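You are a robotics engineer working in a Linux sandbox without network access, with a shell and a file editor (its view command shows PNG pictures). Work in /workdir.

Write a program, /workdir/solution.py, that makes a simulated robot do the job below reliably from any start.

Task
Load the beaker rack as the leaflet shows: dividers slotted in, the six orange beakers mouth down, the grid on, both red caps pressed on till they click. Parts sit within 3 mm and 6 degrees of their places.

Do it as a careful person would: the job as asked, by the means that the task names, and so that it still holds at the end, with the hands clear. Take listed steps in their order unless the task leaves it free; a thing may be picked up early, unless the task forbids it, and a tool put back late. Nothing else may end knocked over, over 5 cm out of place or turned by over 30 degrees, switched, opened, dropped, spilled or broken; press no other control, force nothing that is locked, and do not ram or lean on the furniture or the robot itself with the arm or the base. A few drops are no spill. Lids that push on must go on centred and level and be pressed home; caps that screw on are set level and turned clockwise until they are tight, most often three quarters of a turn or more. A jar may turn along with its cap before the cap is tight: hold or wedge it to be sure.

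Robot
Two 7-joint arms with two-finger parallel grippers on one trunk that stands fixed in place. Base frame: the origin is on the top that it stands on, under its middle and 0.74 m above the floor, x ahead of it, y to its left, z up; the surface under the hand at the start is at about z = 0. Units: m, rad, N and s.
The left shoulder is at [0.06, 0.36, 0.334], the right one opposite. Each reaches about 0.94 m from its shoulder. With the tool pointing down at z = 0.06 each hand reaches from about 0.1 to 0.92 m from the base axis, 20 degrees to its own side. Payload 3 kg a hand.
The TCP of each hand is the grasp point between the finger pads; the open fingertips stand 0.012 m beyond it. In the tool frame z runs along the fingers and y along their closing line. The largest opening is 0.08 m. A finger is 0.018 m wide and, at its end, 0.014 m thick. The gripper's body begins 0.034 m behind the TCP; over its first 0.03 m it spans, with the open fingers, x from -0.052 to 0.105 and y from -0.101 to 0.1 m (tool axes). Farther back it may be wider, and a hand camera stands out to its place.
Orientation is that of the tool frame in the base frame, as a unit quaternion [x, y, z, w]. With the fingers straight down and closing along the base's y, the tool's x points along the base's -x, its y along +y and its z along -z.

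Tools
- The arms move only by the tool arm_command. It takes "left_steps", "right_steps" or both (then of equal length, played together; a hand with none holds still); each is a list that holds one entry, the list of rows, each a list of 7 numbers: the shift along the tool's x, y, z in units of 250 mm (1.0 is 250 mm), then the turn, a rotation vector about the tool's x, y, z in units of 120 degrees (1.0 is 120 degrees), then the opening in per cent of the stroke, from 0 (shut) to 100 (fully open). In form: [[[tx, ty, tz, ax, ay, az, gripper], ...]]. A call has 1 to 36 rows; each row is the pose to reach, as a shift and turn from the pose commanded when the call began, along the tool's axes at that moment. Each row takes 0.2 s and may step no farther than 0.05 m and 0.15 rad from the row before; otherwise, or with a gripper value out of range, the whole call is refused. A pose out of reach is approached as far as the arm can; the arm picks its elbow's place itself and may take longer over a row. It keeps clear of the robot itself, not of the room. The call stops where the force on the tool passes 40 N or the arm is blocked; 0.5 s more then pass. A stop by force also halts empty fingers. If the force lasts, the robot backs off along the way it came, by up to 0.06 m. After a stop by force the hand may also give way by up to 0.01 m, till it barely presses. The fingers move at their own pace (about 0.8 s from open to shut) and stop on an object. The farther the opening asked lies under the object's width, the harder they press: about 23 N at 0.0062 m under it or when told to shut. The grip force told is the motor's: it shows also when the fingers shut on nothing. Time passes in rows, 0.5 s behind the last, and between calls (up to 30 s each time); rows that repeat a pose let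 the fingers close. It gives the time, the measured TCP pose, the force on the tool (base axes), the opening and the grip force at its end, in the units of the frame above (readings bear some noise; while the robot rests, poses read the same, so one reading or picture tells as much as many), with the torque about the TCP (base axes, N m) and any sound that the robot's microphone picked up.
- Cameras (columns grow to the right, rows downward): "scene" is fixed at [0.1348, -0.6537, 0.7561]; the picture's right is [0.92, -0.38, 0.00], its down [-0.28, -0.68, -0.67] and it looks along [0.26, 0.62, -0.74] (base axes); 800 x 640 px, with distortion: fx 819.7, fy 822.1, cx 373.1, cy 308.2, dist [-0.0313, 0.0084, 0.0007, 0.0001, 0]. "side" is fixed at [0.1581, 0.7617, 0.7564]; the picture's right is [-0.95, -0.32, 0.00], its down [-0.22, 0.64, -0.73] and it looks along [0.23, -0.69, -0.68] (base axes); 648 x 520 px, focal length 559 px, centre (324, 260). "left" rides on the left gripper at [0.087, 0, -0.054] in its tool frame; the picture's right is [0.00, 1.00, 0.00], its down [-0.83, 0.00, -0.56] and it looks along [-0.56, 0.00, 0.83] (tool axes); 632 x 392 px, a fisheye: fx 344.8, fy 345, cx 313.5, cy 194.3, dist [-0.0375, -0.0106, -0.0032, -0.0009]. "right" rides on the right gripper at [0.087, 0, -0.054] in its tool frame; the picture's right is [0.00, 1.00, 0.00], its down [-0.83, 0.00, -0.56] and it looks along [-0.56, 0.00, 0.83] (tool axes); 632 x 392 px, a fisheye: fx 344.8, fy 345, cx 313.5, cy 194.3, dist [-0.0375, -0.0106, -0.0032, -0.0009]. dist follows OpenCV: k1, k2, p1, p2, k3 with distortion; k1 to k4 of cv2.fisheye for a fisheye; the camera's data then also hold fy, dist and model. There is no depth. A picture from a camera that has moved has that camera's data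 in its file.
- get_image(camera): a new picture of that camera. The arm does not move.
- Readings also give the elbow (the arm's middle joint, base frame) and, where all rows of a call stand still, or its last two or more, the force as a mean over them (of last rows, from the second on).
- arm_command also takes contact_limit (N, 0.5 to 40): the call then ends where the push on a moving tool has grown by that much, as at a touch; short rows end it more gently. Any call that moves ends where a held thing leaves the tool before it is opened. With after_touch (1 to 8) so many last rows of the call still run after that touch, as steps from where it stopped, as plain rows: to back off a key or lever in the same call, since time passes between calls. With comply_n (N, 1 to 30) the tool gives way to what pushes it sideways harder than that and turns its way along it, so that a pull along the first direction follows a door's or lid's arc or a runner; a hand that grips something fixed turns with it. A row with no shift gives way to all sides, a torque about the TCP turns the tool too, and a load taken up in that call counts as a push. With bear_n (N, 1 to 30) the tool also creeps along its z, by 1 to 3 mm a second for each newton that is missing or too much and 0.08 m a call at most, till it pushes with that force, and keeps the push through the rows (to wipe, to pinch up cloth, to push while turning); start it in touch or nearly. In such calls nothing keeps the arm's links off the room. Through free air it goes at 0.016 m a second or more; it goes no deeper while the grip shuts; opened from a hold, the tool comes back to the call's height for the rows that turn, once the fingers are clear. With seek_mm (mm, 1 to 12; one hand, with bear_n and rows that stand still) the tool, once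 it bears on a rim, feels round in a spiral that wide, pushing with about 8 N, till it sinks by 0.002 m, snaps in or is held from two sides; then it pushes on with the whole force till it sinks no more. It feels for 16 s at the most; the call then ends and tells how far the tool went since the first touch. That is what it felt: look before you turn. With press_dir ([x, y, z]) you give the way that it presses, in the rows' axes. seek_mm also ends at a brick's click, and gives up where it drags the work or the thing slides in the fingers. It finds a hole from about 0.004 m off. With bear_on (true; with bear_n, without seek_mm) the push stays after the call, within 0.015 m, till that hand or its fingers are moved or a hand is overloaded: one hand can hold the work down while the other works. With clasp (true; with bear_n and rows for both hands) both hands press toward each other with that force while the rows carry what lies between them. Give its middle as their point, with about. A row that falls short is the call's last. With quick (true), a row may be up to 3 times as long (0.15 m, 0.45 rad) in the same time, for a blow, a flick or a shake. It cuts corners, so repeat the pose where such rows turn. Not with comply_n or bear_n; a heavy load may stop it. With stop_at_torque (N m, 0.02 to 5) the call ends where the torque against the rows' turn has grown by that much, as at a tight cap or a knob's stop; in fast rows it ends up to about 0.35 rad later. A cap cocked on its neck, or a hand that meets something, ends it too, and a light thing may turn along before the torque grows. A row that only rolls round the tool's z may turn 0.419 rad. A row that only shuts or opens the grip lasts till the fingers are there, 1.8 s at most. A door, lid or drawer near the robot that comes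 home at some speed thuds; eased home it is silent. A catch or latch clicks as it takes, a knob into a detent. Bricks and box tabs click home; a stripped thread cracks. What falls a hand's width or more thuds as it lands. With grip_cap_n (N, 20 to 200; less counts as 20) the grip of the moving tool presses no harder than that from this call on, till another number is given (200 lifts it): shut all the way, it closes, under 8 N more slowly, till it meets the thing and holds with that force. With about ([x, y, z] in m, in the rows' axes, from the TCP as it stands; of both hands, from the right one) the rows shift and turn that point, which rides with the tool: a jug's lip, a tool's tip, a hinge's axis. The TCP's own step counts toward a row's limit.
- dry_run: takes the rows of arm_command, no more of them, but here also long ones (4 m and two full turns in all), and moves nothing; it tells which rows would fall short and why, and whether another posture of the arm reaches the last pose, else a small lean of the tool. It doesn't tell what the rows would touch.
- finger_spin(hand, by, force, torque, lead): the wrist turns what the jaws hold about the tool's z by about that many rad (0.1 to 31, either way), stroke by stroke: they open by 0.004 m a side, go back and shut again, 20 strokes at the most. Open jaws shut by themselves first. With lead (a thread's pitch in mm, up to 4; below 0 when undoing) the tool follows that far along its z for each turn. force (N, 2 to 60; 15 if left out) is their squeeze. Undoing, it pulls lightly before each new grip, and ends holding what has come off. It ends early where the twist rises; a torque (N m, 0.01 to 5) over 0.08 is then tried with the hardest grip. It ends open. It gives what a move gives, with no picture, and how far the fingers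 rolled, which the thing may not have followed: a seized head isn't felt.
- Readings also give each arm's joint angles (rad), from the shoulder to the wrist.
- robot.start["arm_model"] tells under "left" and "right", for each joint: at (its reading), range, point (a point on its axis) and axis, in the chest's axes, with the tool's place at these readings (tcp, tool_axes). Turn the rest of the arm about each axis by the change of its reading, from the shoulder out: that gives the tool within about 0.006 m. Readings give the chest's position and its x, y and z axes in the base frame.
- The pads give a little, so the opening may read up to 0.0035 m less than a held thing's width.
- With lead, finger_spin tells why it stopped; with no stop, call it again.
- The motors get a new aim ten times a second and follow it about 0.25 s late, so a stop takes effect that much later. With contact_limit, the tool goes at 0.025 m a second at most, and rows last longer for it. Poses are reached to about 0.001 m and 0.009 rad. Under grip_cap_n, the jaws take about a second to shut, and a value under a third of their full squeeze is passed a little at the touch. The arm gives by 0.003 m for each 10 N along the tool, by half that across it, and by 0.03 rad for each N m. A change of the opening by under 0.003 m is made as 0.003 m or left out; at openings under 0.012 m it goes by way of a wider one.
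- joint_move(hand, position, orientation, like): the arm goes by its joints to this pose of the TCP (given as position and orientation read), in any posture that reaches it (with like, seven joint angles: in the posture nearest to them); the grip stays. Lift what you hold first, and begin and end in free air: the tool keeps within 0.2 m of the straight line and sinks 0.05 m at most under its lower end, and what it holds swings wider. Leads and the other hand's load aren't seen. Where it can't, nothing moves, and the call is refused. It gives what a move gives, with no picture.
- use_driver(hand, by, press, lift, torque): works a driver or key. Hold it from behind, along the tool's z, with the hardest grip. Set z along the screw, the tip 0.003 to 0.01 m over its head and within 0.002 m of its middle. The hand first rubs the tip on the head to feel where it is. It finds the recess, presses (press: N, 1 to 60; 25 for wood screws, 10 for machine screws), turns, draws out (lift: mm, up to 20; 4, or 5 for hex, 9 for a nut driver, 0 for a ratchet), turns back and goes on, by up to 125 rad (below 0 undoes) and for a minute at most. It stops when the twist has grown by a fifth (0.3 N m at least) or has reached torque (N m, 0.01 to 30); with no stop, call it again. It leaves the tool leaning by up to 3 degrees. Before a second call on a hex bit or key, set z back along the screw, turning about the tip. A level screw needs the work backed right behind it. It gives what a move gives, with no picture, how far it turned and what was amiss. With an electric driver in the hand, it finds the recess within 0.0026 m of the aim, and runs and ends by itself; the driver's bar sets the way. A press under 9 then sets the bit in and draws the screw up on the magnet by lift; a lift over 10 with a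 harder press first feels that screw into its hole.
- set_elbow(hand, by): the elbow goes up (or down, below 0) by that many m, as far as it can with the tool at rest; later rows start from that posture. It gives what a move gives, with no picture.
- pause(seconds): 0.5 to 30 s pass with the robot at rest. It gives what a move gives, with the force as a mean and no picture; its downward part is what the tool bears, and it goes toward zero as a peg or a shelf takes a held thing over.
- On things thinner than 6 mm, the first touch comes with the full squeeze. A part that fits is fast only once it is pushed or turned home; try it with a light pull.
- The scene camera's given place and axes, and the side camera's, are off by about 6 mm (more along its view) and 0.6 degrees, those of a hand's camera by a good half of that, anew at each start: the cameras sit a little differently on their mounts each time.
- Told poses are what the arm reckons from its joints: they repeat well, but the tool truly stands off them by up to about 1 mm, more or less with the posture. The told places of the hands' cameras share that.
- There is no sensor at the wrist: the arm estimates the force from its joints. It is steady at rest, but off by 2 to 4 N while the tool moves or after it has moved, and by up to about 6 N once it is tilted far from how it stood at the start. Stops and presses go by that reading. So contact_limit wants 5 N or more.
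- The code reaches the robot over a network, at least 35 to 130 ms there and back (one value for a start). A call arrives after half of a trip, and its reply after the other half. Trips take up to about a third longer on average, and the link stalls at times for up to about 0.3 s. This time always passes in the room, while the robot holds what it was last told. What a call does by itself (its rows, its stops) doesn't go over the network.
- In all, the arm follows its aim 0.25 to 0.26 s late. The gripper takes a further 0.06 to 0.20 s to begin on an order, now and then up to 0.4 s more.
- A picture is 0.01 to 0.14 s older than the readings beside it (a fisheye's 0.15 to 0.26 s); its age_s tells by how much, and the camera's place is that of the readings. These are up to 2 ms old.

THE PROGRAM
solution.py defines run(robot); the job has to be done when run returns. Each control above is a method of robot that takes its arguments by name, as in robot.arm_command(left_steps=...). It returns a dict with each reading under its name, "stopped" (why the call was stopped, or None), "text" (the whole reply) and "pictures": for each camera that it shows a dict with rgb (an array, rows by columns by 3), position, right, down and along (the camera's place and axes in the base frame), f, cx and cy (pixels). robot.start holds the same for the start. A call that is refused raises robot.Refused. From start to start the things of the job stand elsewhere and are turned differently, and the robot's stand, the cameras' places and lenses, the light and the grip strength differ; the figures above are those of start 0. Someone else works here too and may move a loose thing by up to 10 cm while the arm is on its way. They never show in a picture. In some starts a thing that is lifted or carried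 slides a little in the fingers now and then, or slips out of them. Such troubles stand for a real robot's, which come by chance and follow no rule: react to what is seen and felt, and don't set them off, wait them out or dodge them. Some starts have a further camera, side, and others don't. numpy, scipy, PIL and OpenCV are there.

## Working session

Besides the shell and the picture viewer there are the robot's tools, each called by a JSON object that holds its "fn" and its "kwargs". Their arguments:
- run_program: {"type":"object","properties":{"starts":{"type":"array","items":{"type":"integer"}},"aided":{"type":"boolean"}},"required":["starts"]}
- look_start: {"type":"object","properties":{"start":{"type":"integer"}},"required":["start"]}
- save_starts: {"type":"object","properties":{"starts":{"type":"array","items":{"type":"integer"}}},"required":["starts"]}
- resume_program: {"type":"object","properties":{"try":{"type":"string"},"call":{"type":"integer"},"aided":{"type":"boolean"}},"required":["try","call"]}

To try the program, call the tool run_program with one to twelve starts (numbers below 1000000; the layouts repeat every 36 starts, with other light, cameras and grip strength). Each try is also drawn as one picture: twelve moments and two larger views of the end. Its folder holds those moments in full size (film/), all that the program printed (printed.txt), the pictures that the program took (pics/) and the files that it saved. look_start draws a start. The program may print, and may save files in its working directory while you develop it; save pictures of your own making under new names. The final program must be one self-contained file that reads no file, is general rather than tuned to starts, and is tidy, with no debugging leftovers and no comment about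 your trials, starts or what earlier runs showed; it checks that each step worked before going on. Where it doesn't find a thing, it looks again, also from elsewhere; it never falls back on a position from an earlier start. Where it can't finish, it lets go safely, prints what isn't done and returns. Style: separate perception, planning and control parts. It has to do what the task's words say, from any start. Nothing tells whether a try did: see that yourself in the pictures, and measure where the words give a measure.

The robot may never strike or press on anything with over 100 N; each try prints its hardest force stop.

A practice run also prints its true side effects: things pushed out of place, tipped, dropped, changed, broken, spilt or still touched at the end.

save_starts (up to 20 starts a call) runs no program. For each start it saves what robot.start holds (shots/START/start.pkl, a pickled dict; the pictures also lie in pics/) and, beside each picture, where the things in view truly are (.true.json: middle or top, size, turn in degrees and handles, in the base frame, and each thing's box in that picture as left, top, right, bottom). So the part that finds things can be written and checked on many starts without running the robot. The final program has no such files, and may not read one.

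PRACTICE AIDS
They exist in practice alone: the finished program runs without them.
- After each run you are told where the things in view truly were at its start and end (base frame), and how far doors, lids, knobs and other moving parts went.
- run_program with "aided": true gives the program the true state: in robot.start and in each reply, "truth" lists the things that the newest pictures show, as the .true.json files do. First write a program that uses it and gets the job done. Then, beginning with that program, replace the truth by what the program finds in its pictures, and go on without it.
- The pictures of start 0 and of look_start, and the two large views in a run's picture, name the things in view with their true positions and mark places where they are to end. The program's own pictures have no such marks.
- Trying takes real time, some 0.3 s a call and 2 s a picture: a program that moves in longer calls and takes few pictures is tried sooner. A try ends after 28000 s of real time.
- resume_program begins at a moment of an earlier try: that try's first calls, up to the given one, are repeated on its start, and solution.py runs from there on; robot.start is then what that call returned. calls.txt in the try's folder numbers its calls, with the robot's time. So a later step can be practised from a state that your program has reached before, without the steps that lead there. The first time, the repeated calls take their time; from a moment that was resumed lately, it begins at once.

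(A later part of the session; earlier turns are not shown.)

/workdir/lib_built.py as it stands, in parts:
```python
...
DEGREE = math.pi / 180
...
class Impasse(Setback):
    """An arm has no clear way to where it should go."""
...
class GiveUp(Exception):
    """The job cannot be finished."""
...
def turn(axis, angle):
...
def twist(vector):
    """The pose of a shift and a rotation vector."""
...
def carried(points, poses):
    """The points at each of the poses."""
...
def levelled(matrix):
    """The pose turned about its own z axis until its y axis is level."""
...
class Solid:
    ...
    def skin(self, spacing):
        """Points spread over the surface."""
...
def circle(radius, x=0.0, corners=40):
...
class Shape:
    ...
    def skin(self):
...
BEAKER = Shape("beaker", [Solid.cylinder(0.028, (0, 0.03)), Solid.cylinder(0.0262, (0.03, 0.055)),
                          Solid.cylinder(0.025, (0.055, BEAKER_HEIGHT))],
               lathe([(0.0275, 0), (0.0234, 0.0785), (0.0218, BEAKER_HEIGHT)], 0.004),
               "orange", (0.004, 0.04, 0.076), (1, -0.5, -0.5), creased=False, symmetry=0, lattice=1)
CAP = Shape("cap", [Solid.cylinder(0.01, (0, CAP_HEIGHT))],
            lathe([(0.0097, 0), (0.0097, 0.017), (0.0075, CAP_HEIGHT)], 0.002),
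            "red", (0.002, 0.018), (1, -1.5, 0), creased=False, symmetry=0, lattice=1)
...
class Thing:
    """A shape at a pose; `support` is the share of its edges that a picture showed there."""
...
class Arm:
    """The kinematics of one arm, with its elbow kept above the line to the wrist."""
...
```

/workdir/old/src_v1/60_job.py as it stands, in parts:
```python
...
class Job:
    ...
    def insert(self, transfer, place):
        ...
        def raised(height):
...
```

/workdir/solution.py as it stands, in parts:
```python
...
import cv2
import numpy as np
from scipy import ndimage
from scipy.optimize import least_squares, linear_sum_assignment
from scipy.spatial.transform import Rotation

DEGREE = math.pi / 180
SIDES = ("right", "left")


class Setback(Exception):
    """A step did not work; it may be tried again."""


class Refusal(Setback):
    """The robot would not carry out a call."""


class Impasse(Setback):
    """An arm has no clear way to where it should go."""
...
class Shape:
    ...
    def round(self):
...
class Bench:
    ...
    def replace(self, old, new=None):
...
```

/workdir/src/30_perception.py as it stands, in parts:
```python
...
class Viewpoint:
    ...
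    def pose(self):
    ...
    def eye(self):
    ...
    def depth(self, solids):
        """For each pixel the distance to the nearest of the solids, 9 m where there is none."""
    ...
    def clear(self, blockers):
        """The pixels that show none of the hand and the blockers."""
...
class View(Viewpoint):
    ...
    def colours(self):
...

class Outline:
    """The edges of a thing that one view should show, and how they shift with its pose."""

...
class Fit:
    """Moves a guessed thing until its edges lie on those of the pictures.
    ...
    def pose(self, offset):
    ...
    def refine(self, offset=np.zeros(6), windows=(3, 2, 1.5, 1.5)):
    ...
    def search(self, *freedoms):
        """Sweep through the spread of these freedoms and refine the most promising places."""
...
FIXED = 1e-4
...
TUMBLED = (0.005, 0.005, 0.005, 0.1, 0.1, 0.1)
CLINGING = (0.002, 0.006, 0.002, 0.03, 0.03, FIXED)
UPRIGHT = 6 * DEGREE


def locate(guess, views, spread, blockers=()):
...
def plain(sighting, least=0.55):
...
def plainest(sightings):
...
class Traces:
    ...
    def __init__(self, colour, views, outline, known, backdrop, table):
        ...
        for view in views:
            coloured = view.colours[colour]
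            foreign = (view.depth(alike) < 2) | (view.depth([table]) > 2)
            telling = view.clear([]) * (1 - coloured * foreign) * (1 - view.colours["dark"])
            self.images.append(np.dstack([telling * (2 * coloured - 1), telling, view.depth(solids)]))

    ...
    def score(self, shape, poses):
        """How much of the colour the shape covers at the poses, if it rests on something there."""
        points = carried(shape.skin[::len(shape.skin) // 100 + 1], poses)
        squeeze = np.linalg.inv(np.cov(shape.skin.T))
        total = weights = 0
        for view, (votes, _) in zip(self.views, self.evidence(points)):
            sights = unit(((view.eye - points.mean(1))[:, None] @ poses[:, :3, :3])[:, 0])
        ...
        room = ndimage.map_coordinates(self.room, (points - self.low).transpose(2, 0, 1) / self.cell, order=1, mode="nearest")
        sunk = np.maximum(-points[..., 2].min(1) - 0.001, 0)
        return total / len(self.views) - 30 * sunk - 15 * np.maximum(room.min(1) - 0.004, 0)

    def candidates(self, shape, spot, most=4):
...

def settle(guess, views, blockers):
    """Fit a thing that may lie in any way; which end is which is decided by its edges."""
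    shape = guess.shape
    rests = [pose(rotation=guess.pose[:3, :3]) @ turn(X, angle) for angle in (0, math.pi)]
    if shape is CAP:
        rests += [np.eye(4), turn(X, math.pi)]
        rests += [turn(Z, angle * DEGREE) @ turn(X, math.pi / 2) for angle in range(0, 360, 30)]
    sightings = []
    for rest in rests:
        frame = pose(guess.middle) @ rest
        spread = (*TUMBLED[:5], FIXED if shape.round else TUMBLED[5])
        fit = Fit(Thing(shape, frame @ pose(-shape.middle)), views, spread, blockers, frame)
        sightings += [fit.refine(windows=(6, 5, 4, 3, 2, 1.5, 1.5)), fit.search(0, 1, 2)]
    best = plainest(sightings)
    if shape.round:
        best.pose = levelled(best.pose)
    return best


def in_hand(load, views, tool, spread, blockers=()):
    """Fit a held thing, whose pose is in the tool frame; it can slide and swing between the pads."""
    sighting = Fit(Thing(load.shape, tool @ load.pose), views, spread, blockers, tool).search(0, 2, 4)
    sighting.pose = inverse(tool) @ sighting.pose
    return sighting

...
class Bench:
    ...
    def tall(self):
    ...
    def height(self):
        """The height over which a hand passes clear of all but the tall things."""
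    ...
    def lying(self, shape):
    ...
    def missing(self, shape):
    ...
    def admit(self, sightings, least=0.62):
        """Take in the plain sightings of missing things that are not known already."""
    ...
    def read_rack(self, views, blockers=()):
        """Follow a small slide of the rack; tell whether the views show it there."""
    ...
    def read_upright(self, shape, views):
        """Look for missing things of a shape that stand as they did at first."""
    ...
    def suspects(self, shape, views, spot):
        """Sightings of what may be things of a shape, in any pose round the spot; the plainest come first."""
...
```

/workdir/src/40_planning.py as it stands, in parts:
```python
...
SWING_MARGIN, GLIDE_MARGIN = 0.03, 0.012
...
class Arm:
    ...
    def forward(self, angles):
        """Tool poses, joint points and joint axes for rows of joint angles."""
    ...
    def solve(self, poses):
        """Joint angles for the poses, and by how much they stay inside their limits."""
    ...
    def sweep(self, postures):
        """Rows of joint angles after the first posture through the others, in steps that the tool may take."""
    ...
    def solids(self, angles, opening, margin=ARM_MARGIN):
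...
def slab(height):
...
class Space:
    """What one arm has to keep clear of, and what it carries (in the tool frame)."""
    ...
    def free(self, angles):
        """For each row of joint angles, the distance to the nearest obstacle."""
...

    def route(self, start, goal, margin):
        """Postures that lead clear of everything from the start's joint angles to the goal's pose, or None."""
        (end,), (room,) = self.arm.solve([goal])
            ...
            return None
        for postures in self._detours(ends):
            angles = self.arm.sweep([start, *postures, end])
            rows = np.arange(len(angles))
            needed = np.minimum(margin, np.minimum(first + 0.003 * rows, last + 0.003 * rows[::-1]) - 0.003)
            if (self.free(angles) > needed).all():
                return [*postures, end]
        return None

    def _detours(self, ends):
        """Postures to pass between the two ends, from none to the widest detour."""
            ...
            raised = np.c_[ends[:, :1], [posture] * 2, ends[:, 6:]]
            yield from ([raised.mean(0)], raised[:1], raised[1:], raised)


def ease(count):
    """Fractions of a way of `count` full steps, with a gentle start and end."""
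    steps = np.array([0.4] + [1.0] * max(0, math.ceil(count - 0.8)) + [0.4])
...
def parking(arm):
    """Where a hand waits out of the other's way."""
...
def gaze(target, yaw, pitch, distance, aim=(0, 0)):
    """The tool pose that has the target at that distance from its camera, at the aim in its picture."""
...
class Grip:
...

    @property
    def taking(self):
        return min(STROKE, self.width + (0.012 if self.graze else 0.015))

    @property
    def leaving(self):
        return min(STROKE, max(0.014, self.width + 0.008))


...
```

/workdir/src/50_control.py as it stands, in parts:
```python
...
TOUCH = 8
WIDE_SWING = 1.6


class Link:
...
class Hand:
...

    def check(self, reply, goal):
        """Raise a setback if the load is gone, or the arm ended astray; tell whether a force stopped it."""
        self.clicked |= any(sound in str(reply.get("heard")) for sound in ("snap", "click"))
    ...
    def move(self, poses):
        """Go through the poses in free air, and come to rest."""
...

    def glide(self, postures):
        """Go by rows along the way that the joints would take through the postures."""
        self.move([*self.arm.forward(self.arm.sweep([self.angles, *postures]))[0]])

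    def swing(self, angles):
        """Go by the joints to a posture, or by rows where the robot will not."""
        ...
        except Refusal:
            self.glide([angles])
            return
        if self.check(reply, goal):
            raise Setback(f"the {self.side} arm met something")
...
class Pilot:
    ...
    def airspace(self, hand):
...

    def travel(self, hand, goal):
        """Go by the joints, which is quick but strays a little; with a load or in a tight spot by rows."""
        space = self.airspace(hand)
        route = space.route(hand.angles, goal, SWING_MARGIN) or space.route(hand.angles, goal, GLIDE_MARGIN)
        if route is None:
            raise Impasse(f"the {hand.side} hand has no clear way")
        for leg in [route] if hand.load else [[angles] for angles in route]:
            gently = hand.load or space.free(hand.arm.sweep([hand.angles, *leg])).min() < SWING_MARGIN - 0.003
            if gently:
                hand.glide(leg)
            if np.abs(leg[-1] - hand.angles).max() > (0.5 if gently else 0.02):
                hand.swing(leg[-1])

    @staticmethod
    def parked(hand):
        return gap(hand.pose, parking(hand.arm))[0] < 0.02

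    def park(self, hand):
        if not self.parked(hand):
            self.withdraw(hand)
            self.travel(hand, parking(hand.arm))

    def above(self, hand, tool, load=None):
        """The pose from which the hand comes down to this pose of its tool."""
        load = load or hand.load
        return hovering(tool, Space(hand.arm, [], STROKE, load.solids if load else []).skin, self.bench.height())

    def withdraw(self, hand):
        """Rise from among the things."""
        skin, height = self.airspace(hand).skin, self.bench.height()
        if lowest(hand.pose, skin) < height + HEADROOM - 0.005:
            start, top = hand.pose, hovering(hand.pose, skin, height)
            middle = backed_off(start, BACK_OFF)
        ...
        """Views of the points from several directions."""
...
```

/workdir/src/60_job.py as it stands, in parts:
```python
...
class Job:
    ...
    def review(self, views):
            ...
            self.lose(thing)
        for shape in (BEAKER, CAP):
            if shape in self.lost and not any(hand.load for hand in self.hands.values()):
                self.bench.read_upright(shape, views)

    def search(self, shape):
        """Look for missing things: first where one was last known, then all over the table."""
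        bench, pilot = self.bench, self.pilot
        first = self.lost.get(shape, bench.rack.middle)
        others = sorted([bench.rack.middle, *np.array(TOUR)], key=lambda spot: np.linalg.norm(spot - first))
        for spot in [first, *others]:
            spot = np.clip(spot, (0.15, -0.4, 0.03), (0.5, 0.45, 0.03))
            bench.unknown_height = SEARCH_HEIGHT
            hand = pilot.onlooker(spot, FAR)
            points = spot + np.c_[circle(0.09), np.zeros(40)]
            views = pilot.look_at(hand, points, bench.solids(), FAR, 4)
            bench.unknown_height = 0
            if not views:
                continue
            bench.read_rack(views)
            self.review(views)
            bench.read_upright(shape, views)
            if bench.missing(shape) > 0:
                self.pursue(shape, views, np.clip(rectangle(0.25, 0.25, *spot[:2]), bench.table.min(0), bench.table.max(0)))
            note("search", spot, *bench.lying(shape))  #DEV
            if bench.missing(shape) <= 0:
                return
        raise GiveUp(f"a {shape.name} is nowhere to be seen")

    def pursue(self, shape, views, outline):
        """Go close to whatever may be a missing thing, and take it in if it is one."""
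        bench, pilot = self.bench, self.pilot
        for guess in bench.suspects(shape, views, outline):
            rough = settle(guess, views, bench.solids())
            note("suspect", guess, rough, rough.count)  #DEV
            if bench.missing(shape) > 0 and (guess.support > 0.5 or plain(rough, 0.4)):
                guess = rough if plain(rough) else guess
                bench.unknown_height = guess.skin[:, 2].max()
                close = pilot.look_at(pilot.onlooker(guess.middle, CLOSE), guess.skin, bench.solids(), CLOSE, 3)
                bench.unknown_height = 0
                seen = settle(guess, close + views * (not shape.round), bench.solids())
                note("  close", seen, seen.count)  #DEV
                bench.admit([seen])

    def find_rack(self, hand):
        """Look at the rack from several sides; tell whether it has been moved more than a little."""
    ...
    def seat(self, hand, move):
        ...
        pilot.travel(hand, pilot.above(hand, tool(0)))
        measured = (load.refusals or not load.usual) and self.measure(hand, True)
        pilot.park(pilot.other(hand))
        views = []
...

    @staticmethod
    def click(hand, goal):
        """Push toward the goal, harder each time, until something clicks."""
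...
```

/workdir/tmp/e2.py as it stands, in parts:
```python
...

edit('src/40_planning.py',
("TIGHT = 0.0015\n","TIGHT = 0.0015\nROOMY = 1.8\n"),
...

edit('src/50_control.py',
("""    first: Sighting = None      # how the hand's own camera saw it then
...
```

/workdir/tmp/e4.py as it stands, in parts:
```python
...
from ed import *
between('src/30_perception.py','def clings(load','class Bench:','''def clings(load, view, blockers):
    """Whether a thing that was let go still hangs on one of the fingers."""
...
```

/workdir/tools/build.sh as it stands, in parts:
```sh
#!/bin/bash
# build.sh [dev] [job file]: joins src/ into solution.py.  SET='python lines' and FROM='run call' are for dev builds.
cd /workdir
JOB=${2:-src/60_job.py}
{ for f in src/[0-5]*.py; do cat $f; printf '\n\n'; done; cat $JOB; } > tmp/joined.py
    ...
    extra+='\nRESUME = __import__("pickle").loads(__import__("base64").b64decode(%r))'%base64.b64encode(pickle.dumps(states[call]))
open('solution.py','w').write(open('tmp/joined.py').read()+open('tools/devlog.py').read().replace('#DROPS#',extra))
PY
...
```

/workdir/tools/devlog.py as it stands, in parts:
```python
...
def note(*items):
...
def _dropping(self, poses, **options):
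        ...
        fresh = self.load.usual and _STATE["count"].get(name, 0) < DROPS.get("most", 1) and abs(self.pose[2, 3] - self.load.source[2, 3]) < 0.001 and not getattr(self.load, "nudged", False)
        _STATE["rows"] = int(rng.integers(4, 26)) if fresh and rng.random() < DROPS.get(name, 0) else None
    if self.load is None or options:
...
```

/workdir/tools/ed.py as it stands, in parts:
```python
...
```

View /workdir/tmp/a.png

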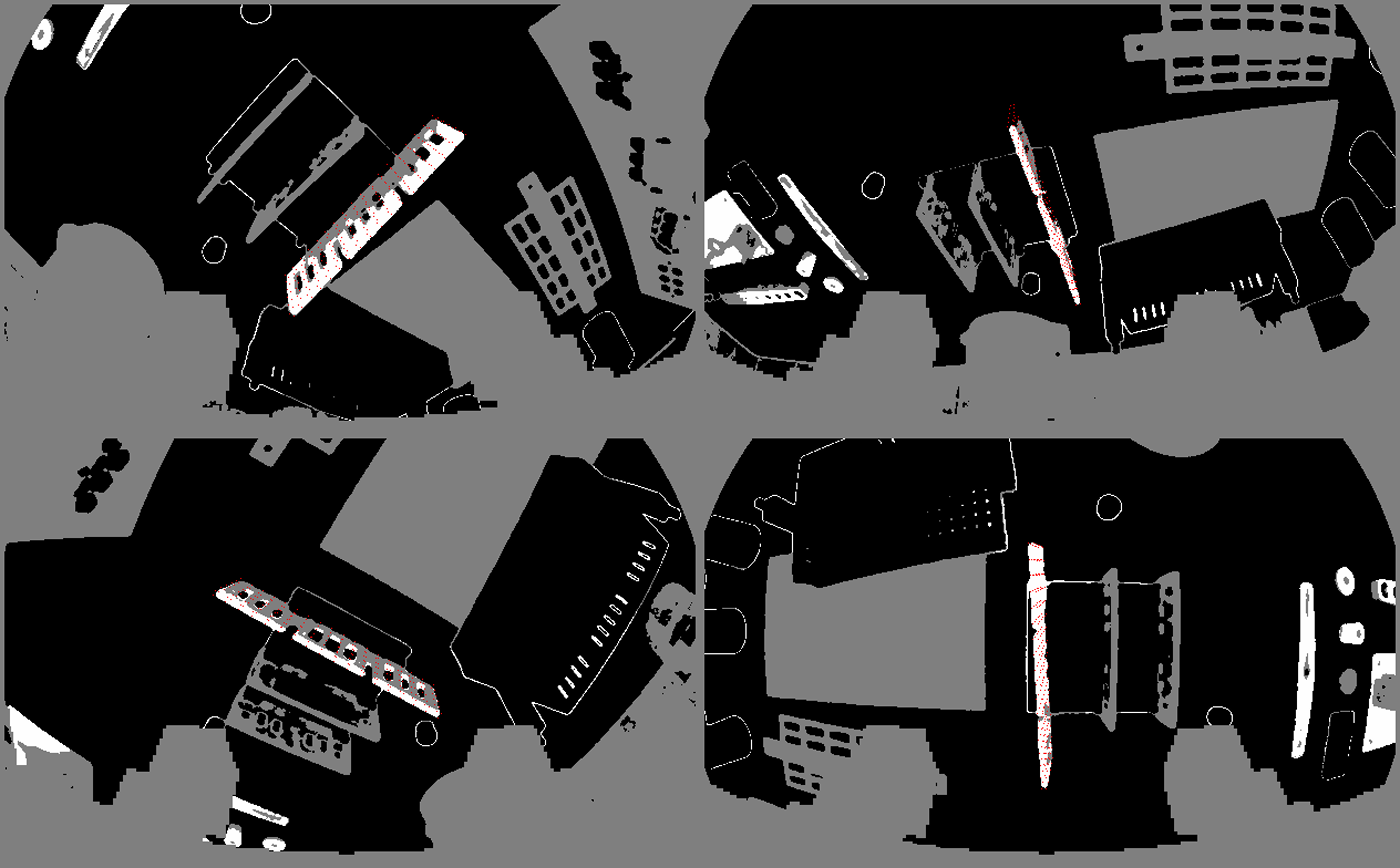

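```bash
cd /workdir; export PYTHONPATH=$PYTHONPATH:/workdir OMP_NUM_THREADS=1 OPENBLAS_NUM_THREADS=1; python3 - <<'E'
import sys; sys.path.insert(0,'tools')
from ed import *
edit('src/30_perception.py',('''            coloured = view.colours[colour]
            foreign = (view.depth(alike) < 2) | (view.depth([table]) > 2)
            telling = view.clear([]) * (1 - coloured * foreign) * (1 - view.colours["dark"])
''','''            coloured, foreign = view.colours[colour], (view.depth(alike) < 2) | (view.depth([table]) > 2)
            if colour == "pale":        # a face in the shade is as dark as the mat, but it has windows
                dark = view.colours["dark"]
                foreign |= (dark > 0) & (morph(morph(dark, cv2.MORPH_OPEN, 19), cv2.MORPH_DILATE, 7) > 0)
                coloured = morph(morph(coloured + dark, cv2.MORPH_OPEN, 3), cv2.MORPH_CLOSE, 11)
            telling = view.clear([]) * (1 - coloured * foreign)
'''),('''        points = carried(shape.skin[::len(shape.skin) // 100 + 1], poses)
''','''        skin = np.random.default_rng(0).permutation(shape.skin)[:100]
        points = carried(0.95 * skin + 0.05 * shape.middle, poses)
'''),('''        total = weights = 0
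''','''        total = 0
'''),('''        sunk = np.maximum(-points[..., 2].min(1) - 0.001, 0)
        return total / len(self.views) - 30 * sunk - 15 * np.maximum(room.min(1) - 0.004, 0)
''','''        sunk = np.maximum(-points[..., 2].min(1), 0)
        return total / len(self.views) - 30 * sunk - 15 * np.maximum(room.min(1) - 0.006, 0)
'''),('''class Outline:
''','''def morph(mask, operation, size):
    return cv2.morphologyEx(mask, operation, cv2.getStructuringElement(cv2.MORPH_ELLIPSE, (size, size)))


class Outline:
'''))
between('src/30_perception.py','def settle(','def in_hand(','''def settle(guess, views, blockers):
    """Fit a thing that may lie in any way; which end is which is decided by its edges."""
    shape = guess.shape
    spread = np.array([*TUMBLED[:5], FIXED if shape.round else TUMBLED[5]])

    def fit(frame):
        return Fit(Thing(shape, frame @ pose(-shape.middle)), views, spread, blockers, frame)

    rests = [pose(rotation=guess.pose[:3, :3]) @ turn(X, angle) for angle in (0, math.pi)]
    if shape is CAP:
        rests += [np.eye(4), turn(X, math.pi)]
        rests += [turn(Z, angle * DEGREE) @ turn(X, math.pi / 2) for angle in range(0, 360, 30)]
    fits = [fit(pose(guess.middle) @ rest) for rest in rests]
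    best = plainest([one.refine(windows=WIDE_WINDOWS) for one in fits] + [one.search(0, 1, 2) for one in fits])
    for k, jolt in enumerate(np.random.default_rng(0).normal(size=(16, 6)) * spread):
        if 0.4 < best.support < 0.8:
            frame = best.pose @ pose(shape.middle) @ twist(jolt) @ turn(X, math.pi * (k % 4 == 3))
            best = plainest([best, fit(frame).refine(windows=WIDE_WINDOWS)])
    if shape.round:
        best.pose = levelled(best.pose)
    return best


''')
edit('src/30_perception.py',('''UPRIGHT = 6 * DEGREE
''','''UPRIGHT = 6 * DEGREE
WIDE_WINDOWS = (6, 5, 4, 3, 2, 1.5, 1.5)
'''))
E
tools/build.sh dev; python3 tools/find.py 026_start22:69:70:83:l:0.334:0.228 026_start1:136:137:150:s:0.38:-0.06 026_start4:282:283:297:b:0.19:-0.4; grep -n -A8 "left the tool" runs/026_start4/notes.txt | cut -c1-200
```

```text
026_start22 69 19s
    long divider(0.3548 0.2209 0.0732 yaw 1.4 lean 167.8 s 0.41) -> long divider(0.3454 0.2269 0.0171 yaw -178.2 lean 11.8 s 0.85) 990
    long divider(0.3677 0.5294 0.0060 yaw -179.5 lean 52.1 s 0.24) -> long divider(0.3554 0.4996 0.0256 yaw -0.7 lean 132.0 s 0.76) 531
    long divider(0.3754 0.4532 0.0662 yaw -177.8 lean 107.9 s 0.08) -> long divider(0.4244 0.4843 0.0437 yaw 1.5 lean 70.4 s 0.70) 550
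026_start1 136 17s
    short divider(0.4351 0.0642 0.0194 yaw -103.6 lean 96.7 s 0.80) -> short divider(0.4543 0.0119 0.0162 yaw 100.1 lean 87.7 s 0.87) 627
    short divider(0.3469 0.2270 0.0456 yaw -179.8 lean 120.9 s 0.22) -> short divider(0.3502 0.2312 0.0376 yaw 179.2 lean 124.6 s 0.79) 348
    short divider(0.3889 0.2726 0.0865 yaw 56.1 lean 127.5 s 0.09) -> short divider(0.3829 0.2643 0.0742 yaw 51.3 lean 117.1 s 0.55) 310
026_start4 282 6s
    beaker(0.1969 -0.4074 0.0784 yaw -64.4 lean 178.4 s 0.63) -> beaker(0.1920 -0.4059 -0.0005 yaw -138.0 lean 0.4 s 0.99) 164
    beaker(0.2484 -0.3966 0.0312 yaw 11.4 lean 95.1 s 0.52) -> beaker(0.1616 -0.4145 0.0276 yaw -164.1 lean 88.1 s 0.31) 154
68:#282     > {'stopped': 'row 6 (right hand): the held thing left the tool; t'}
69-#282 SETBACK the beaker is lost [ 192.3 -405.5  116.8]
70-#302   rack 2099 0.76 [-0.1 -1.9 -0.0 -0.0 0.0 -0.0]
71-#302 search [ 0.2 -0.4  0. ] beaker(0.3121 -0.3319 -0.0006 y0.0 l0.2 s0.98) beaker(0.4139 -0.3168 -0.0003 y0.0 l0.1 s0.97) beaker(0.4923 -0.4241 -0.0009 y-0.0 l0.1 s0.94) beaker(0.3018 -0.4229 -0.0
72-#302 move 3.47 place
73-#309 pick right beaker(0.3017 -0.4226 -0.0008 y0.0 l0.2 s0.98) moved [-0.1 0.3 -0.1 -0.0 -0.0 -0.0] grip [0.0 0.0 81.0 -0.0 -136.0 -0.0]
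74-#312   confirm 80 0.91 [0.3 -0.0 0.1 0.1 -0.1 -0.0]
75-#314   confirm 71 0.99 [-0.0 0.3 0.0 0.3 0.0 0.0]
76-#315 gripped 0.0463 18.4
```

View /workdir/tmp/a.png

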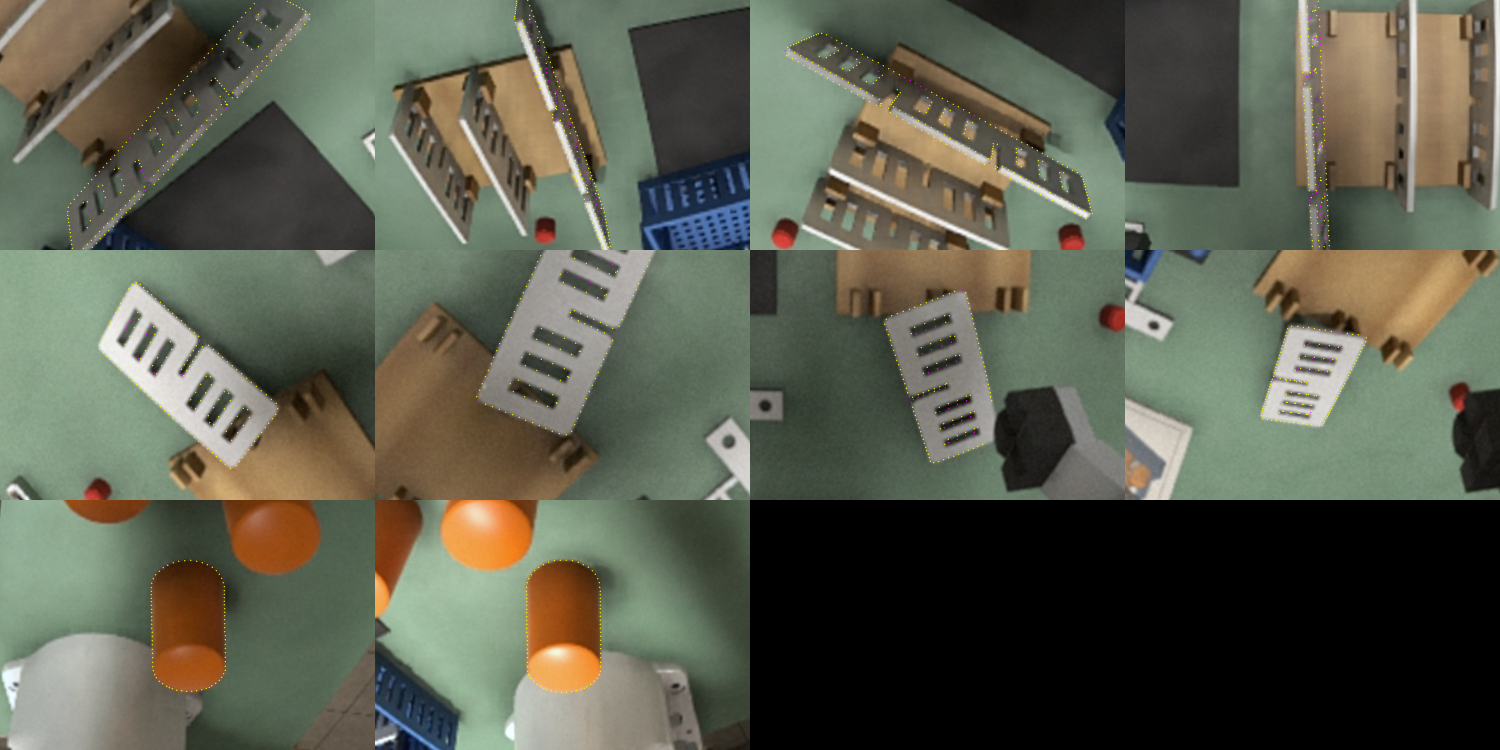

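```bash
cd /workdir; export PYTHONPATH=$PYTHONPATH:/workdir OMP_NUM_THREADS=1 OPENBLAS_NUM_THREADS=1; grep -l set_elbow runs/*/calls.txt | head; cat > tmp/sw.py <<'E'
import sys,glob; sys.path.insert(0,'tools')
import data, numpy as np, lib_built as L
np.set_printoptions(precision=2,suppress=True,linewidth=200)
tot=[]
for run in sorted(glob.glob('runs/02[46]_*')):
    lg=data.log(run.split('/')[1]); st=lg[0][2]; arms={s:L.Arm(st,s) for s in L.SIDES}; prev=st; big=0; n=0
    for k,(name,kw,r) in enumerate(lg[1:],1):
        if 'left_position' not in r: continue
        side='left' if 'left_steps' in kw or kw.get('hand')=='left' else 'right'
        q0,q1=np.array(prev[side+'_joint angles']),np.array(r[side+'_joint angles'])
        if name=='joint_move' and abs(q0[2])>0.5: 
            big+=1; print(run[5:],k,side,'from',q0,'to',q1,'w %.3f'%prev[side+'_width'],'z %.2f %.2f'%(prev[side+'_position'][2],r[side+'_position'][2]), 'd %.3f'%np.linalg.norm(np.subtract(prev[side+'_position'],r[side+'_position']))) if abs(q0[2])>0.9 else None
        tot.append(abs(q1[2])); prev=r
    print(run,big)
print(np.percentile(tot,[50,80,90,95,99,99.9]))
E
python3 tmp/sw.py
```

```text
runs/024_start0 5
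runs/024_start1 3
runs/024_start16 3
runs/024_start22 3
runs/024_start3 4
024_start32 186 right from [ 0.12 -0.18  0.94  2.37  0.29  0.89  1.39] to [ 1.02 -0.1   0.05  2.38  0.13  0.87  1.5 ] w 0.046 z 0.26 0.26 d 0.001
runs/024_start32 13
runs/024_start34 3
runs/024_start35 1
runs/024_start4 7
runs/024_start5 4
runs/024_start7 4
runs/024_start9 4
runs/026_start1 0
runs/026_start13 3
runs/026_start16 8
runs/026_start22 11
runs/026_start27 3
runs/026_start30 1
runs/026_start32 10
runs/026_start34 6
026_start35 383 left from [-1.21  0.55  2.17  2.7  -0.63  0.87 -2.25] to [-0.81  0.32  1.8   2.76 -0.57  0.75 -2.27] w 0.047 z 0.23 0.13 d 0.111
runs/026_start35 2
026_start4 356 right from [-1.09 -0.66  0.93  2.84  0.2   1.73 -0.45] to [-0.24 -0.43 -0.    2.85 -0.06  1.69 -0.04] w 0.080 z 0.23 0.23 d 0.001
runs/026_start4 9
runs/026_start5 2
026_start9 221 left from [-0.74  0.81  1.81  2.57 -1.06  0.96 -2.32] to [-0.52  0.61  1.6   2.63 -1.01  0.82 -2.34] w 0.047 z 0.23 0.15 d 0.094
runs/026_start9 2
[0.04 0.13 0.28 0.42 0.59 1.05]
```

```bash
cd /workdir; export PYTHONPATH=$PYTHONPATH:/workdir; python3 - <<'E'
import sys; sys.path.insert(0,'tools')
import data, numpy as np
lg=data.log('026_start35')
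rows=[np.round(lg[k][1]['left_steps'],5).tolist() for k in (381,382)]
open('solution.py','w').write('''
import numpy as np
ROWS=%r
def show(tag,r):
    print(tag,'t',r['time'],np.round(r['left_position'],4),np.round(r['left_joint angles'],2),np.round(r['left_elbow'],3),r['left_width'],r.get('stopped'))
def elbow(robot,by):
    try:
        r=robot.set_elbow(hand='left',by=by); show('elbow %%s'%%by,r); print('   ',r['text'][:160].replace('\\n',' | '))
    except robot.Refused as e: print('refused',e)
def run(robot):
    show('start',robot.start)
    elbow(robot,0.1); elbow(robot,0.1)
    for rows in ROWS:
        show('rows',robot.arm_command(left_steps=rows))
        elbow(robot,0.2)
    elbow(robot,-0.05); elbow(robot,0.2)
'''%rows)
E
```

```text
(no output)
```

{"fn": "resume_program", "kwargs": {"try": "026_start35", "call": 380, "aided": true}}

```text
start 35: the program ran to its end; ended at 773 s after 8 calls; force stops 0; side effects: br beaker3 is still touched; picture: runs/027_start35/film.png
truly, at the start (base frame, m): small blue beaker rack middle [0.2, -0.004, 0.056], turned 56.0 degrees; long divider middle [0.335, 0.178, 0.036], turned 0.0 degrees; short divider middle [0.335, 0.23, 0.036], turned 0.0 degrees; short divider middle [0.335, 0.282, 0.036], turned 0.0 degrees; orange beaker middle [0.266, -0.212, 0.04], turned 3.0 degrees; orange beaker middle [0.132, -0.229, 0.04], turned -23.0 degrees; orange beaker middle [0.349, -0.216, 0.04], turned -4.0 degrees; orange beaker middle [0.332, -0.342, 0.04], turned -27.0 degrees; orange beaker middle [0.486, -0.215, 0.04], turned 30.0 degrees; orange beaker middle [0.466, -0.326, 0.04], turned -29.0 degrees; hold-down grid middle [0.475, -0.02, 0.014], turned -90.0 degrees; red locking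 cap middle [0.233, 0.288, 0.01], turned -3.0 degrees; red locking cap middle [0.45, 0.302, 0.01], turned -73.0 degrees; beaker rack leaflet middle [0.648, -0.101, 0.133], turned -92.0 degrees; knurled brass nozzle middle [0.479, 0.545, 0.02], turned 0.0 degrees
truly, at the end (base frame, m): small blue beaker rack middle [0.2, -0.002, 0.056], turned 56.0 degrees; long divider middle [0.2, -0.002, 0.035], turned 56.0 degrees; short divider middle [0.182, -0.03, 0.035], turned -34.0 degrees; short divider middle [0.22, 0.026, 0.036], turned -34.0 degrees; orange beaker middle [0.134, -0.039, 0.046], turned 100.0 degrees; orange beaker middle [0.172, 0.017, 0.047], turned -67.0 degrees; orange beaker middle [0.21, 0.072, 0.048], turned 101.0 degrees; orange beaker middle [0.267, 0.036, 0.193], turned 98.0 degrees; orange beaker middle [0.19, -0.077, 0.047], turned 89.0 degrees; orange beaker middle [0.466, -0.326, 0.04], turned -29.0 degrees; hold-down grid middle [0.475, -0.02, 0.014], turned -90.0 degrees; red locking cap middle [0.233, 0.288, 0.01], turned -3.0 degrees; red locking cap middle [0.45, 0.302, 0.01], turned -73.0 degrees; beaker rack leaflet middle [0.648, -0.101, 0.133], turned -92.0 degrees
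start t 755.8 [ 0.3334 -0.3417  0.2256] [ 0.92  0.82  0.44  1.18 -0.34  1.22  1.7 ] [0.204 0.115 0.495] 0.0467 None
elbow 0.1 t 756.8 [ 0.3334 -0.3417  0.2258] [ 1.01  0.79  0.28  1.19 -0.21  1.19  1.65] [0.189 0.11  0.5  ] 0.0467 None
    time: 756.8 | left_position: [0.3334, -0.3417, 0.2258] | left_orientation: [-0.176, 0.984, 0.001, -0.002] | left_ft_force: [0.9, -1.7, 0.4] | left_moment: [0.13, 0.26, 
elbow 0.1 t 757.7 [ 0.3335 -0.3416  0.2257] [ 1.01  0.79  0.28  1.19 -0.21  1.19  1.65] [0.189 0.11  0.5  ] 0.0467 None
    time: 757.7 | left_position: [0.3335, -0.3416, 0.2257] | left_orientation: [-0.177, 0.984, 0.001, -0.002] | left_ft_force: [0.9, -1.7, 0.4] | left_moment: [0.12, 0.25, 
rows t 762.8 [ 0.4334 -0.1467  0.318 ] [ 0.31  0.34  0.73  1.75 -0.32  1.16 -1.37] [0.198 0.258 0.612] 0.0467 None
elbow 0.2 t 764.2 [ 0.4337 -0.1466  0.3184] [ 0.69  0.27  0.29  1.76 -0.16  1.13 -1.47] [0.169 0.24  0.617] 0.0467 None
    time: 764.2 | left_position: [0.4337, -0.1466, 0.3184] | left_orientation: [0.95, 0.311, 0.032, -0.013] | left_ft_force: [0.6, -0.6, -1.0] | left_moment: [0.03, 0.17, -
rows t 768.5 [0.2669 0.0359 0.2263] [ 0.64 -0.36  0.39  2.73  0.18  0.74 -2.86] [0.009 0.358 0.657] 0.0467 None
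elbow 0.2 t 769.4 [0.2669 0.0359 0.2263] [ 0.64 -0.36  0.39  2.73  0.18  0.74 -2.86] [0.009 0.358 0.657] 0.0467 None
    time: 769.4 | left_position: [0.2669, 0.0359, 0.2263] | left_orientation: [0.956, -0.293, 0.011, -0.002] | left_ft_force: [3.0, -2.3, -0.6] | left_moment: [0.34, 0.47, 
elbow -0.05 t 771.0 [0.2668 0.0356 0.2254] [-0.01 -0.64  1.07  2.69  0.7   0.91 -3.25] [-0.096  0.285  0.611] 0.0467 None
    time: 771.0 | left_position: [0.2668, 0.0356, 0.2254] | left_orientation: [0.956, -0.293, 0.01, -0.001] | left_ft_force: [2.5, -1.9, 0.2] | left_moment: [0.17, 0.28, -0
elbow 0.2 t 772.5 [0.2669 0.0359 0.2257] [ 0.53 -0.38  0.5   2.73  0.24  0.74 -2.91] [-0.003  0.351  0.654] 0.0467 None
    time: 772.5 | left_position: [0.2669, 0.0359, 0.2257] | left_orientation: [0.956, -0.293, 0.011, -0.002] | left_ft_force: [1.8, -2.9, 2.1] | left_moment: [0.22, 0.32, -
```

```bash
cd /workdir; export PYTHONPATH=$PYTHONPATH:/workdir OMP_NUM_THREADS=1 OPENBLAS_NUM_THREADS=1; python3 - <<'E'
import sys; sys.path.insert(0,'tools')
from ed import *
between('src/50_control.py','    def travel(self, hand, goal):','    @staticmethod\n    def parked','''    def travel(self, hand, goal):
        """Go by the joints, which is quick but strays a little; with a load or in a tight spot by rows."""
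        space = self.airspace(hand)
        route = None if hand.load else space.route(hand.angles, goal)
        for angles in route or ():
            if space.free(hand.arm.sweep([hand.angles, angles])).min() > SWING_MARGIN - 0.003:
                hand.swing(angles)
            else:
                self.glide(hand, space, [angles])
        if route is None:
            route = space.route(hand.posture, goal)
            if route is None:
                raise Impasse(f"the {hand.side} hand has no clear way")
            self.glide(hand, space, route)

    def glide(self, hand, space, postures):
        """Go by rows, in which the arm lets its elbow drift."""
        self.raise_elbow(hand, space)
        hand.glide(postures)
        self.raise_elbow(hand, space)

    @staticmethod
    def raise_elbow(hand, space):
        """Bring a drifted elbow back up, if the tool stays about where it is meanwhile."""
        if np.abs(hand.posture - hand.angles).max() > ELBOW_DRIFT:
            angles = np.linspace(hand.angles, hand.posture, 9)
            stray = np.abs(hand.arm.forward(angles)[0] - hand.pose)[:, :3, 3].max()
            note("  elbow", hand.angles, hand.posture, stray, space.free(angles).min())  #DEV
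            if stray < 0.025 and space.free(angles).min() > GLIDE_MARGIN:
                hand.swing(hand.posture)

''')
edit('src/50_control.py',('''WIDE_SWING = 1.6
''','''WIDE_SWING = 1.6
ELBOW_DRIFT = 0.3
'''),('''    def check(self, reply, goal):
''','''    @property
    def posture(self):
        """The joint angles for the tool's pose with the elbow up."""
        (angles,), (room,) = self.arm.solve([self.pose])
        return angles if room > -0.5 and abs(angles[6] - self.angles[6]) < math.pi else self.angles

    def check(self, reply, goal):
'''),('''        self.move([*self.arm.forward(self.arm.sweep([self.angles, *postures]))[0]])
''','''        self.move([*self.arm.forward(self.arm.sweep([start, *postures]))[0]])
'''),('''    def glide(self, postures):
        """Go by rows along the way that the joints would take through the postures."""
        self.move([*self.arm.forward(self.arm.sweep([start, *postures]))[0]])
''','''    def glide(self, postures):
        """Go by rows along the way that the joints would take from the first posture through the others."""
        self.move([*self.arm.forward(self.arm.sweep(postures))[0]])
'''),('''            self.glide([angles])
            return
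''','''            self.glide([self.angles, angles])
            return
'''),('''                self.glide(hand, space, [angles])
''','''                self.glide(hand, space, [hand.angles, angles])
'''),('''            self.glide(hand, space, route)
''','''            self.glide(hand, space, [hand.posture, *route])
'''),('''        for angles in route or ():
            if space.free(hand.arm.sweep([hand.angles, angles])).min() > SWING_MARGIN - 0.003:
                hand.swing(angles)
            else:
                self.glide(hand, space, [hand.angles, angles])
''','''        for planned, angles in itertools.pairwise([hand.angles, *(route or ())]):
            if space.free(hand.arm.sweep([hand.angles, angles])).min() < SWING_MARGIN - 0.003:
                self.glide(hand, space, [planned, angles])
            elif np.abs(angles - hand.angles).max() > 0.02:
                hand.swing(angles)
'''))
edit('src/40_planning.py',('''    def route(self, start, goal, margin):
''','''    def route(self, start, goal):
'''),('''        for postures in self._detours(ends):
            angles = self.arm.sweep([start, *postures, end])
            rows = np.arange(len(angles))
            needed = np.minimum(margin, np.minimum(first + 0.003 * rows, last + 0.003 * rows[::-1]) - 0.003)
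            if (self.free(angles) > needed).all():
                return [*postures, end]
        return None
''','''        for margin in (SWING_MARGIN, GLIDE_MARGIN):
            for postures in self._detours(ends):
                angles = self.arm.sweep([start, *postures, end])
                rows = np.arange(len(angles))
                needed = np.minimum(margin, np.minimum(first + 0.003 * rows, last + 0.003 * rows[::-1]) - 0.003)
                if (self.free(angles) > needed).all():
                    return [*postures, end]
        return None
'''),('''            yield from ([raised.mean(0)], raised[:1], raised[1:], raised)
''','''            yield from ([raised.mean(0)], raised[:1], raised[1:], raised)
        first, _, third, elbow, *wrist = ends[0]
        for bend in (min(elbow, 2.1), min(elbow, 1.7)):     # with the upper arm upright, a wound shoulder unwinds
            yield [np.array([first + part * third, 0, (1 - part) * third, bend, *wrist]) for part in (0, 1)]
'''))

# ---- the search
between('src/60_job.py','    def search(self, shape):','    def find_rack(','''    def search(self, shape):
        """Look for missing things: first where one was last known, then all over the table."""
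        bench, pilot = self.bench, self.pilot
        first = self.lost.get(shape, bench.rack.middle)
        others = sorted([bench.rack.middle, *np.array(TOUR)], key=lambda spot: np.linalg.norm(spot - first))
        for spot in [first, *others]:
            spot = np.clip(spot, (0.15, -0.4, 0.03), (0.5, 0.45, 0.03))
            bench.unknown_height = SEARCH_HEIGHT
            hand = pilot.onlooker(spot, FAR)
            points = spot + np.c_[circle(0.09), np.zeros(40)]
            views = pilot.look_at(hand, points, bench.solids(), FAR, 4)
            bench.unknown_height = 0
            if not views:
                continue
            bench.read_rack(views)
            self.review(views)
            if shape is BEAKER or shape not in self.lost:
                bench.read_upright(shape, views)
            if bench.missing(shape) > 0:
                self.pursue(shape, views, spot)
            note("search", spot * 1000, *bench.lying(shape))  #DEV
            if bench.missing(shape) <= 0:
                return
        raise GiveUp(f"a {shape.name} is nowhere to be seen")

    def pursue(self, shape, views, spot):
        """Go close to whatever may be a missing thing, and take it in if it is one."""
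        bench, pilot = self.bench, self.pilot
        for guess in bench.suspects(shape, views, spot):
            note("suspect", guess, guess.count)  #DEV
            if bench.missing(shape) > 0 and plain(guess, 0.5):
                bench.unknown_height = guess.skin[:, 2].max()
                close = pilot.look_at(pilot.onlooker(guess.middle, CLOSE), guess.skin, bench.solids(), CLOSE, 3)
                bench.unknown_height = 0
                seen = settle(guess, close + views * (not shape.round), bench.solids())
                note("  close", seen, seen.count)  #DEV
                bench.admit([seen], 0.68)

''')
edit('src/60_job.py',('''        for shape in (BEAKER, CAP):
            if shape in self.lost and not any(hand.load for hand in self.hands.values()):
                self.bench.read_upright(shape, views)
''','''        if BEAKER in self.lost and not any(hand.load for hand in self.hands.values()):
            self.bench.read_upright(BEAKER, views)
'''),('''        measured = (load.refusals or not load.usual) and self.measure(hand, True)
''','''        doubtful = load.refusals or not load.usual or load.shape in self.lost and load.shape is not BEAKER
        measured = doubtful and self.measure(hand, True)
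'''))
E
tools/build.sh dev; cat > tmp/t2.py <<'E'
import sys,time; sys.path.insert(0,'/workdir/tools')
from case import *
np.set_printoptions(precision=2)
for run,c in (('026_start35',384),('026_start9',222)):
    bench,arms,P,d=state.load(run,c); r=data.log(run)[c][2]; q=np.array(r['left_joint angles'])
    sp=L.Space(arms['left'],[L.slab(bench.height()),*bench.tall(),*P.parked['right']])
    for goal in (L.parking(arms['left']),L.gaze((.25,0,.05),0,.2,.24),L.gaze((.35,-.2,.05),1,.2,.24)):
        print(np.array(sp.route(q,goal)))
E
python3 tmp/t2.py
```

```text
[[-1.06  0.    2.15  2.1  -0.61  1.16 -2.2 ]
 [ 1.1   0.    0.    2.1  -0.61  1.16 -2.2 ]
 [-0.84 -0.45  0.    2.51 -0.    1.08 -0.05]]
[[-1.06  0.    2.15  2.1  -0.61  1.16 -2.2 ]
 [ 1.1   0.    0.    2.1  -0.61  1.16 -2.2 ]
 [ 1.07 -0.18  0.    2.64  0.25  0.8   0.89]]
None
[[-0.73  0.    1.92  2.1  -0.89  1.05 -2.4 ]
 [ 1.18  0.    0.    2.1  -0.89  1.05 -2.4 ]
 [-0.84 -0.45  0.    2.51  0.    1.08 -0.05]]
[[-0.73  0.    1.92  2.1  -0.89  1.05 -2.4 ]
 [ 1.18  0.    0.    2.1  -0.89  1.05 -2.4 ]
 [ 1.07 -0.18  0.    2.63  0.25  0.8   0.89]]
None
```

```bash
cd /workdir; python3 - <<'E'
import sys; sys.path.insert(0,'tools')
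from ed import *
edit('src/50_control.py',('room > -0.5 and abs','room > -0.08 and abs'))
edit('tools/devlog.py',('rng.integers(4, 26)','rng.integers(4, 36)'))
E
SET='DROPS={"long divider":1,"short divider":1,"most":1}; KINDS=["long divider","short divider"]; SETBACKS_PER_KIND=5; TOUR=TOUR[:0]' tools/build.sh dev
```

```text
(no output)
```

{"fn": "run_program", "kwargs": {"starts": [0,2,3,6,8,10,11,12], "aided": true}}

```text
start 0: the program ran to its end; ended at 367 s after 179 calls; force stops 0; side effects: none; picture: runs/028_start0/film.png
truly, at the start (base frame, m): 
truly, at the end (base frame, m): 
Stopped: no hand can take the short divider where it lies.
Not done: 1 x short divider not in place; 6 x beaker not in place; 1 x grid not in place; 2 x cap not in place

start 2: the program ran to its end; ended at 492 s after 238 calls; force stops 0; side effects: none; picture: runs/028_start2/film.png
truly, at the start (base frame, m): 
truly, at the end (base frame, m): 
Not done: 6 x beaker not in place; 1 x grid not in place; 2 x cap not in place

start 3: the program ran to its end; ended at 270 s after 134 calls; force stops 0; side effects: br long is still touched; picture: runs/028_start3/film.png
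truly, at the start (base frame, m): 
truly, at the end (base frame, m): 
Stopped: the left hand has no clear way.
Not done: 1 x long divider not in place; 2 x short divider not in place; 6 x beaker not in place; 1 x grid not in place; 2 x cap not in place

start 6: the program ran to its end; ended at 296 s after 138 calls; force stops 0; side effects: br long is still touched; picture: runs/028_start6/film.png
truly, at the start (base frame, m): small blue beaker rack middle [0.255, -0.011, 0.057], turned -160.0 degrees; long divider middle [0.335, 0.228, 0.036], turned 0.0 degrees; short divider middle [0.335, 0.28, 0.036], turned 0.0 degrees; short divider middle [0.335, 0.332, 0.036], turned 0.0 degrees; orange beaker middle [0.247, -0.168, 0.04], turned 3.0 degrees; orange beaker middle [0.133, -0.215, 0.04], turned 2.0 degrees; orange beaker middle [0.348, -0.169, 0.04], turned -2.0 degrees; orange beaker middle [0.299, -0.29, 0.04], turned -28.0 degrees; orange beaker middle [0.458, -0.164, 0.04], turned -30.0 degrees; orange beaker middle [0.473, -0.287, 0.04], turned 11.0 degrees; hold-down grid middle [0.48, 0.035, 0.014], turned -93.0 degrees; red locking cap middle [0.386, 0.446, 0.01], turned -124.0 degrees; red locking cap middle [0.181, 0.185, 0.01], turned 24.0 degrees; beaker rack leaflet middle [0.648, -0.013, 0.133], turned -90.0 degrees
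truly, at the end (base frame, m): small blue beaker rack middle [0.254, -0.011, 0.057], turned -159.0 degrees; long divider middle [0.319, 0.0, 0.227], turned 110.0 degrees; short divider middle [0.335, 0.28, 0.036], turned 0.0 degrees; short divider middle [0.335, 0.332, 0.036], turned 0.0 degrees; orange beaker middle [0.247, -0.168, 0.04], turned 3.0 degrees; orange beaker middle [0.133, -0.215, 0.04], turned 2.0 degrees; orange beaker middle [0.348, -0.169, 0.04], turned -2.0 degrees; orange beaker middle [0.299, -0.29, 0.04], turned -28.0 degrees; orange beaker middle [0.458, -0.164, 0.04], turned -30.0 degrees; orange beaker middle [0.473, -0.287, 0.04], turned 11.0 degrees; hold-down grid middle [0.48, 0.035, 0.014], turned -93.0 degrees; red locking cap middle [0.386, 0.446, 0.01], turned -124.0 degrees; red locking cap middle [0.181, 0.185, 0.01], turned 24.0 degrees; beaker rack leaflet middle [0.648, -0.013, 0.133], turned -90.0 degrees
Stopped: the left hand has no clear way.
Not done: 1 x long divider not in place; 2 x short divider not in place; 6 x beaker not in place; 1 x grid not in place; 2 x cap not in place

start 8: the program ran to its end; ended at 600 s after 286 calls; force stops 0; side effects: none; picture: runs/028_start8/film.png
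truly, at the start (base frame, m): small blue beaker rack middle [0.204, -0.011, 0.057], turned 162.0 degrees; long divider middle [0.335, 0.178, 0.036], turned 0.0 degrees; short divider middle [0.335, 0.23, 0.036], turned 0.0 degrees; short divider middle [0.335, 0.282, 0.036], turned 0.0 degrees; orange beaker middle [0.142, -0.18, 0.04], turned -29.0 degrees; orange beaker middle [0.195, -0.284, 0.04], turned -14.0 degrees; orange beaker middle [0.342, -0.223, 0.04], turned -8.0 degrees; orange beaker middle [0.347, -0.319, 0.04], turned -26.0 degrees; orange beaker middle [0.471, -0.203, 0.04], turned -18.0 degrees; orange beaker middle [0.439, -0.357, 0.04], turned 34.0 degrees; hold-down grid middle [0.478, -0.005, 0.014], turned -93.0 degrees; red locking cap middle [0.276, 0.134, 0.01], turned -97.0 degrees; red locking cap middle [0.199, 0.212, 0.01], turned -42.0 degrees; beaker rack leaflet middle [0.662, 0.025, 0.133], turned -90.0 degrees
truly, at the end (base frame, m): small blue beaker rack middle [0.204, -0.01, 0.057], turned 162.0 degrees; long divider middle [0.205, -0.01, 0.036], turned 162.0 degrees; short divider middle [0.237, -0.021, 0.036], turned -108.0 degrees; short divider middle [0.173, 0.0, 0.035], turned -108.0 degrees; orange beaker middle [0.142, -0.18, 0.04], turned -29.0 degrees; orange beaker middle [0.195, -0.284, 0.04], turned -14.0 degrees; orange beaker middle [0.342, -0.223, 0.04], turned -8.0 degrees; orange beaker middle [0.347, -0.319, 0.04], turned -26.0 degrees; orange beaker middle [0.471, -0.203, 0.04], turned -18.0 degrees; orange beaker middle [0.439, -0.357, 0.04], turned 34.0 degrees; hold-down grid middle [0.478, -0.005, 0.014], turned -93.0 degrees; red locking cap middle [0.276, 0.134, 0.01], turned -97.0 degrees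; red locking cap middle [0.199, 0.212, 0.01], turned -42.0 degrees; spacer sleeve middle [0.315, 0.545, 0.015], turned 0.0 degrees; black thumb nut middle [0.373, 0.545, 0.009], turned 0.0 degrees; knurled brass nozzle middle [0.431, 0.545, 0.02], turned 0.0 degrees
Not done: 6 x beaker not in place; 1 x grid not in place; 2 x cap not in place

start 10: the program ran to its end; ended at 565 s after 270 calls; force stops 0; side effects: none; picture: runs/028_start10/film.png
truly, at the start (base frame, m): 
truly, at the end (base frame, m): 
Not done: 6 x beaker not in place; 1 x grid not in place; 2 x cap not in place

start 11: the program ran to its end; ended at 550 s after 257 calls; force stops 1, the hardest at 40 N; side effects: none; picture: runs/028_start11/film.png
truly, at the start (base frame, m): 
truly, at the end (base frame, m): 
Stopped: the right hand has no clear way.
Not done: 1 x short divider not in place; 6 x beaker not in place; 1 x grid not in place; 2 x cap not in place

start 12: the program ran to its end; ended at 1017 s after 454 calls; force stops 0; side effects: none; picture: runs/028_start12/film.png
truly, at the start (base frame, m): 
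truly, at the end (base frame, m): 
Stopped: the rack is not where it was.
Not done: 2 x short divider not in place; 6 x beaker not in place; 1 x grid not in place; 2 x cap not in place
```

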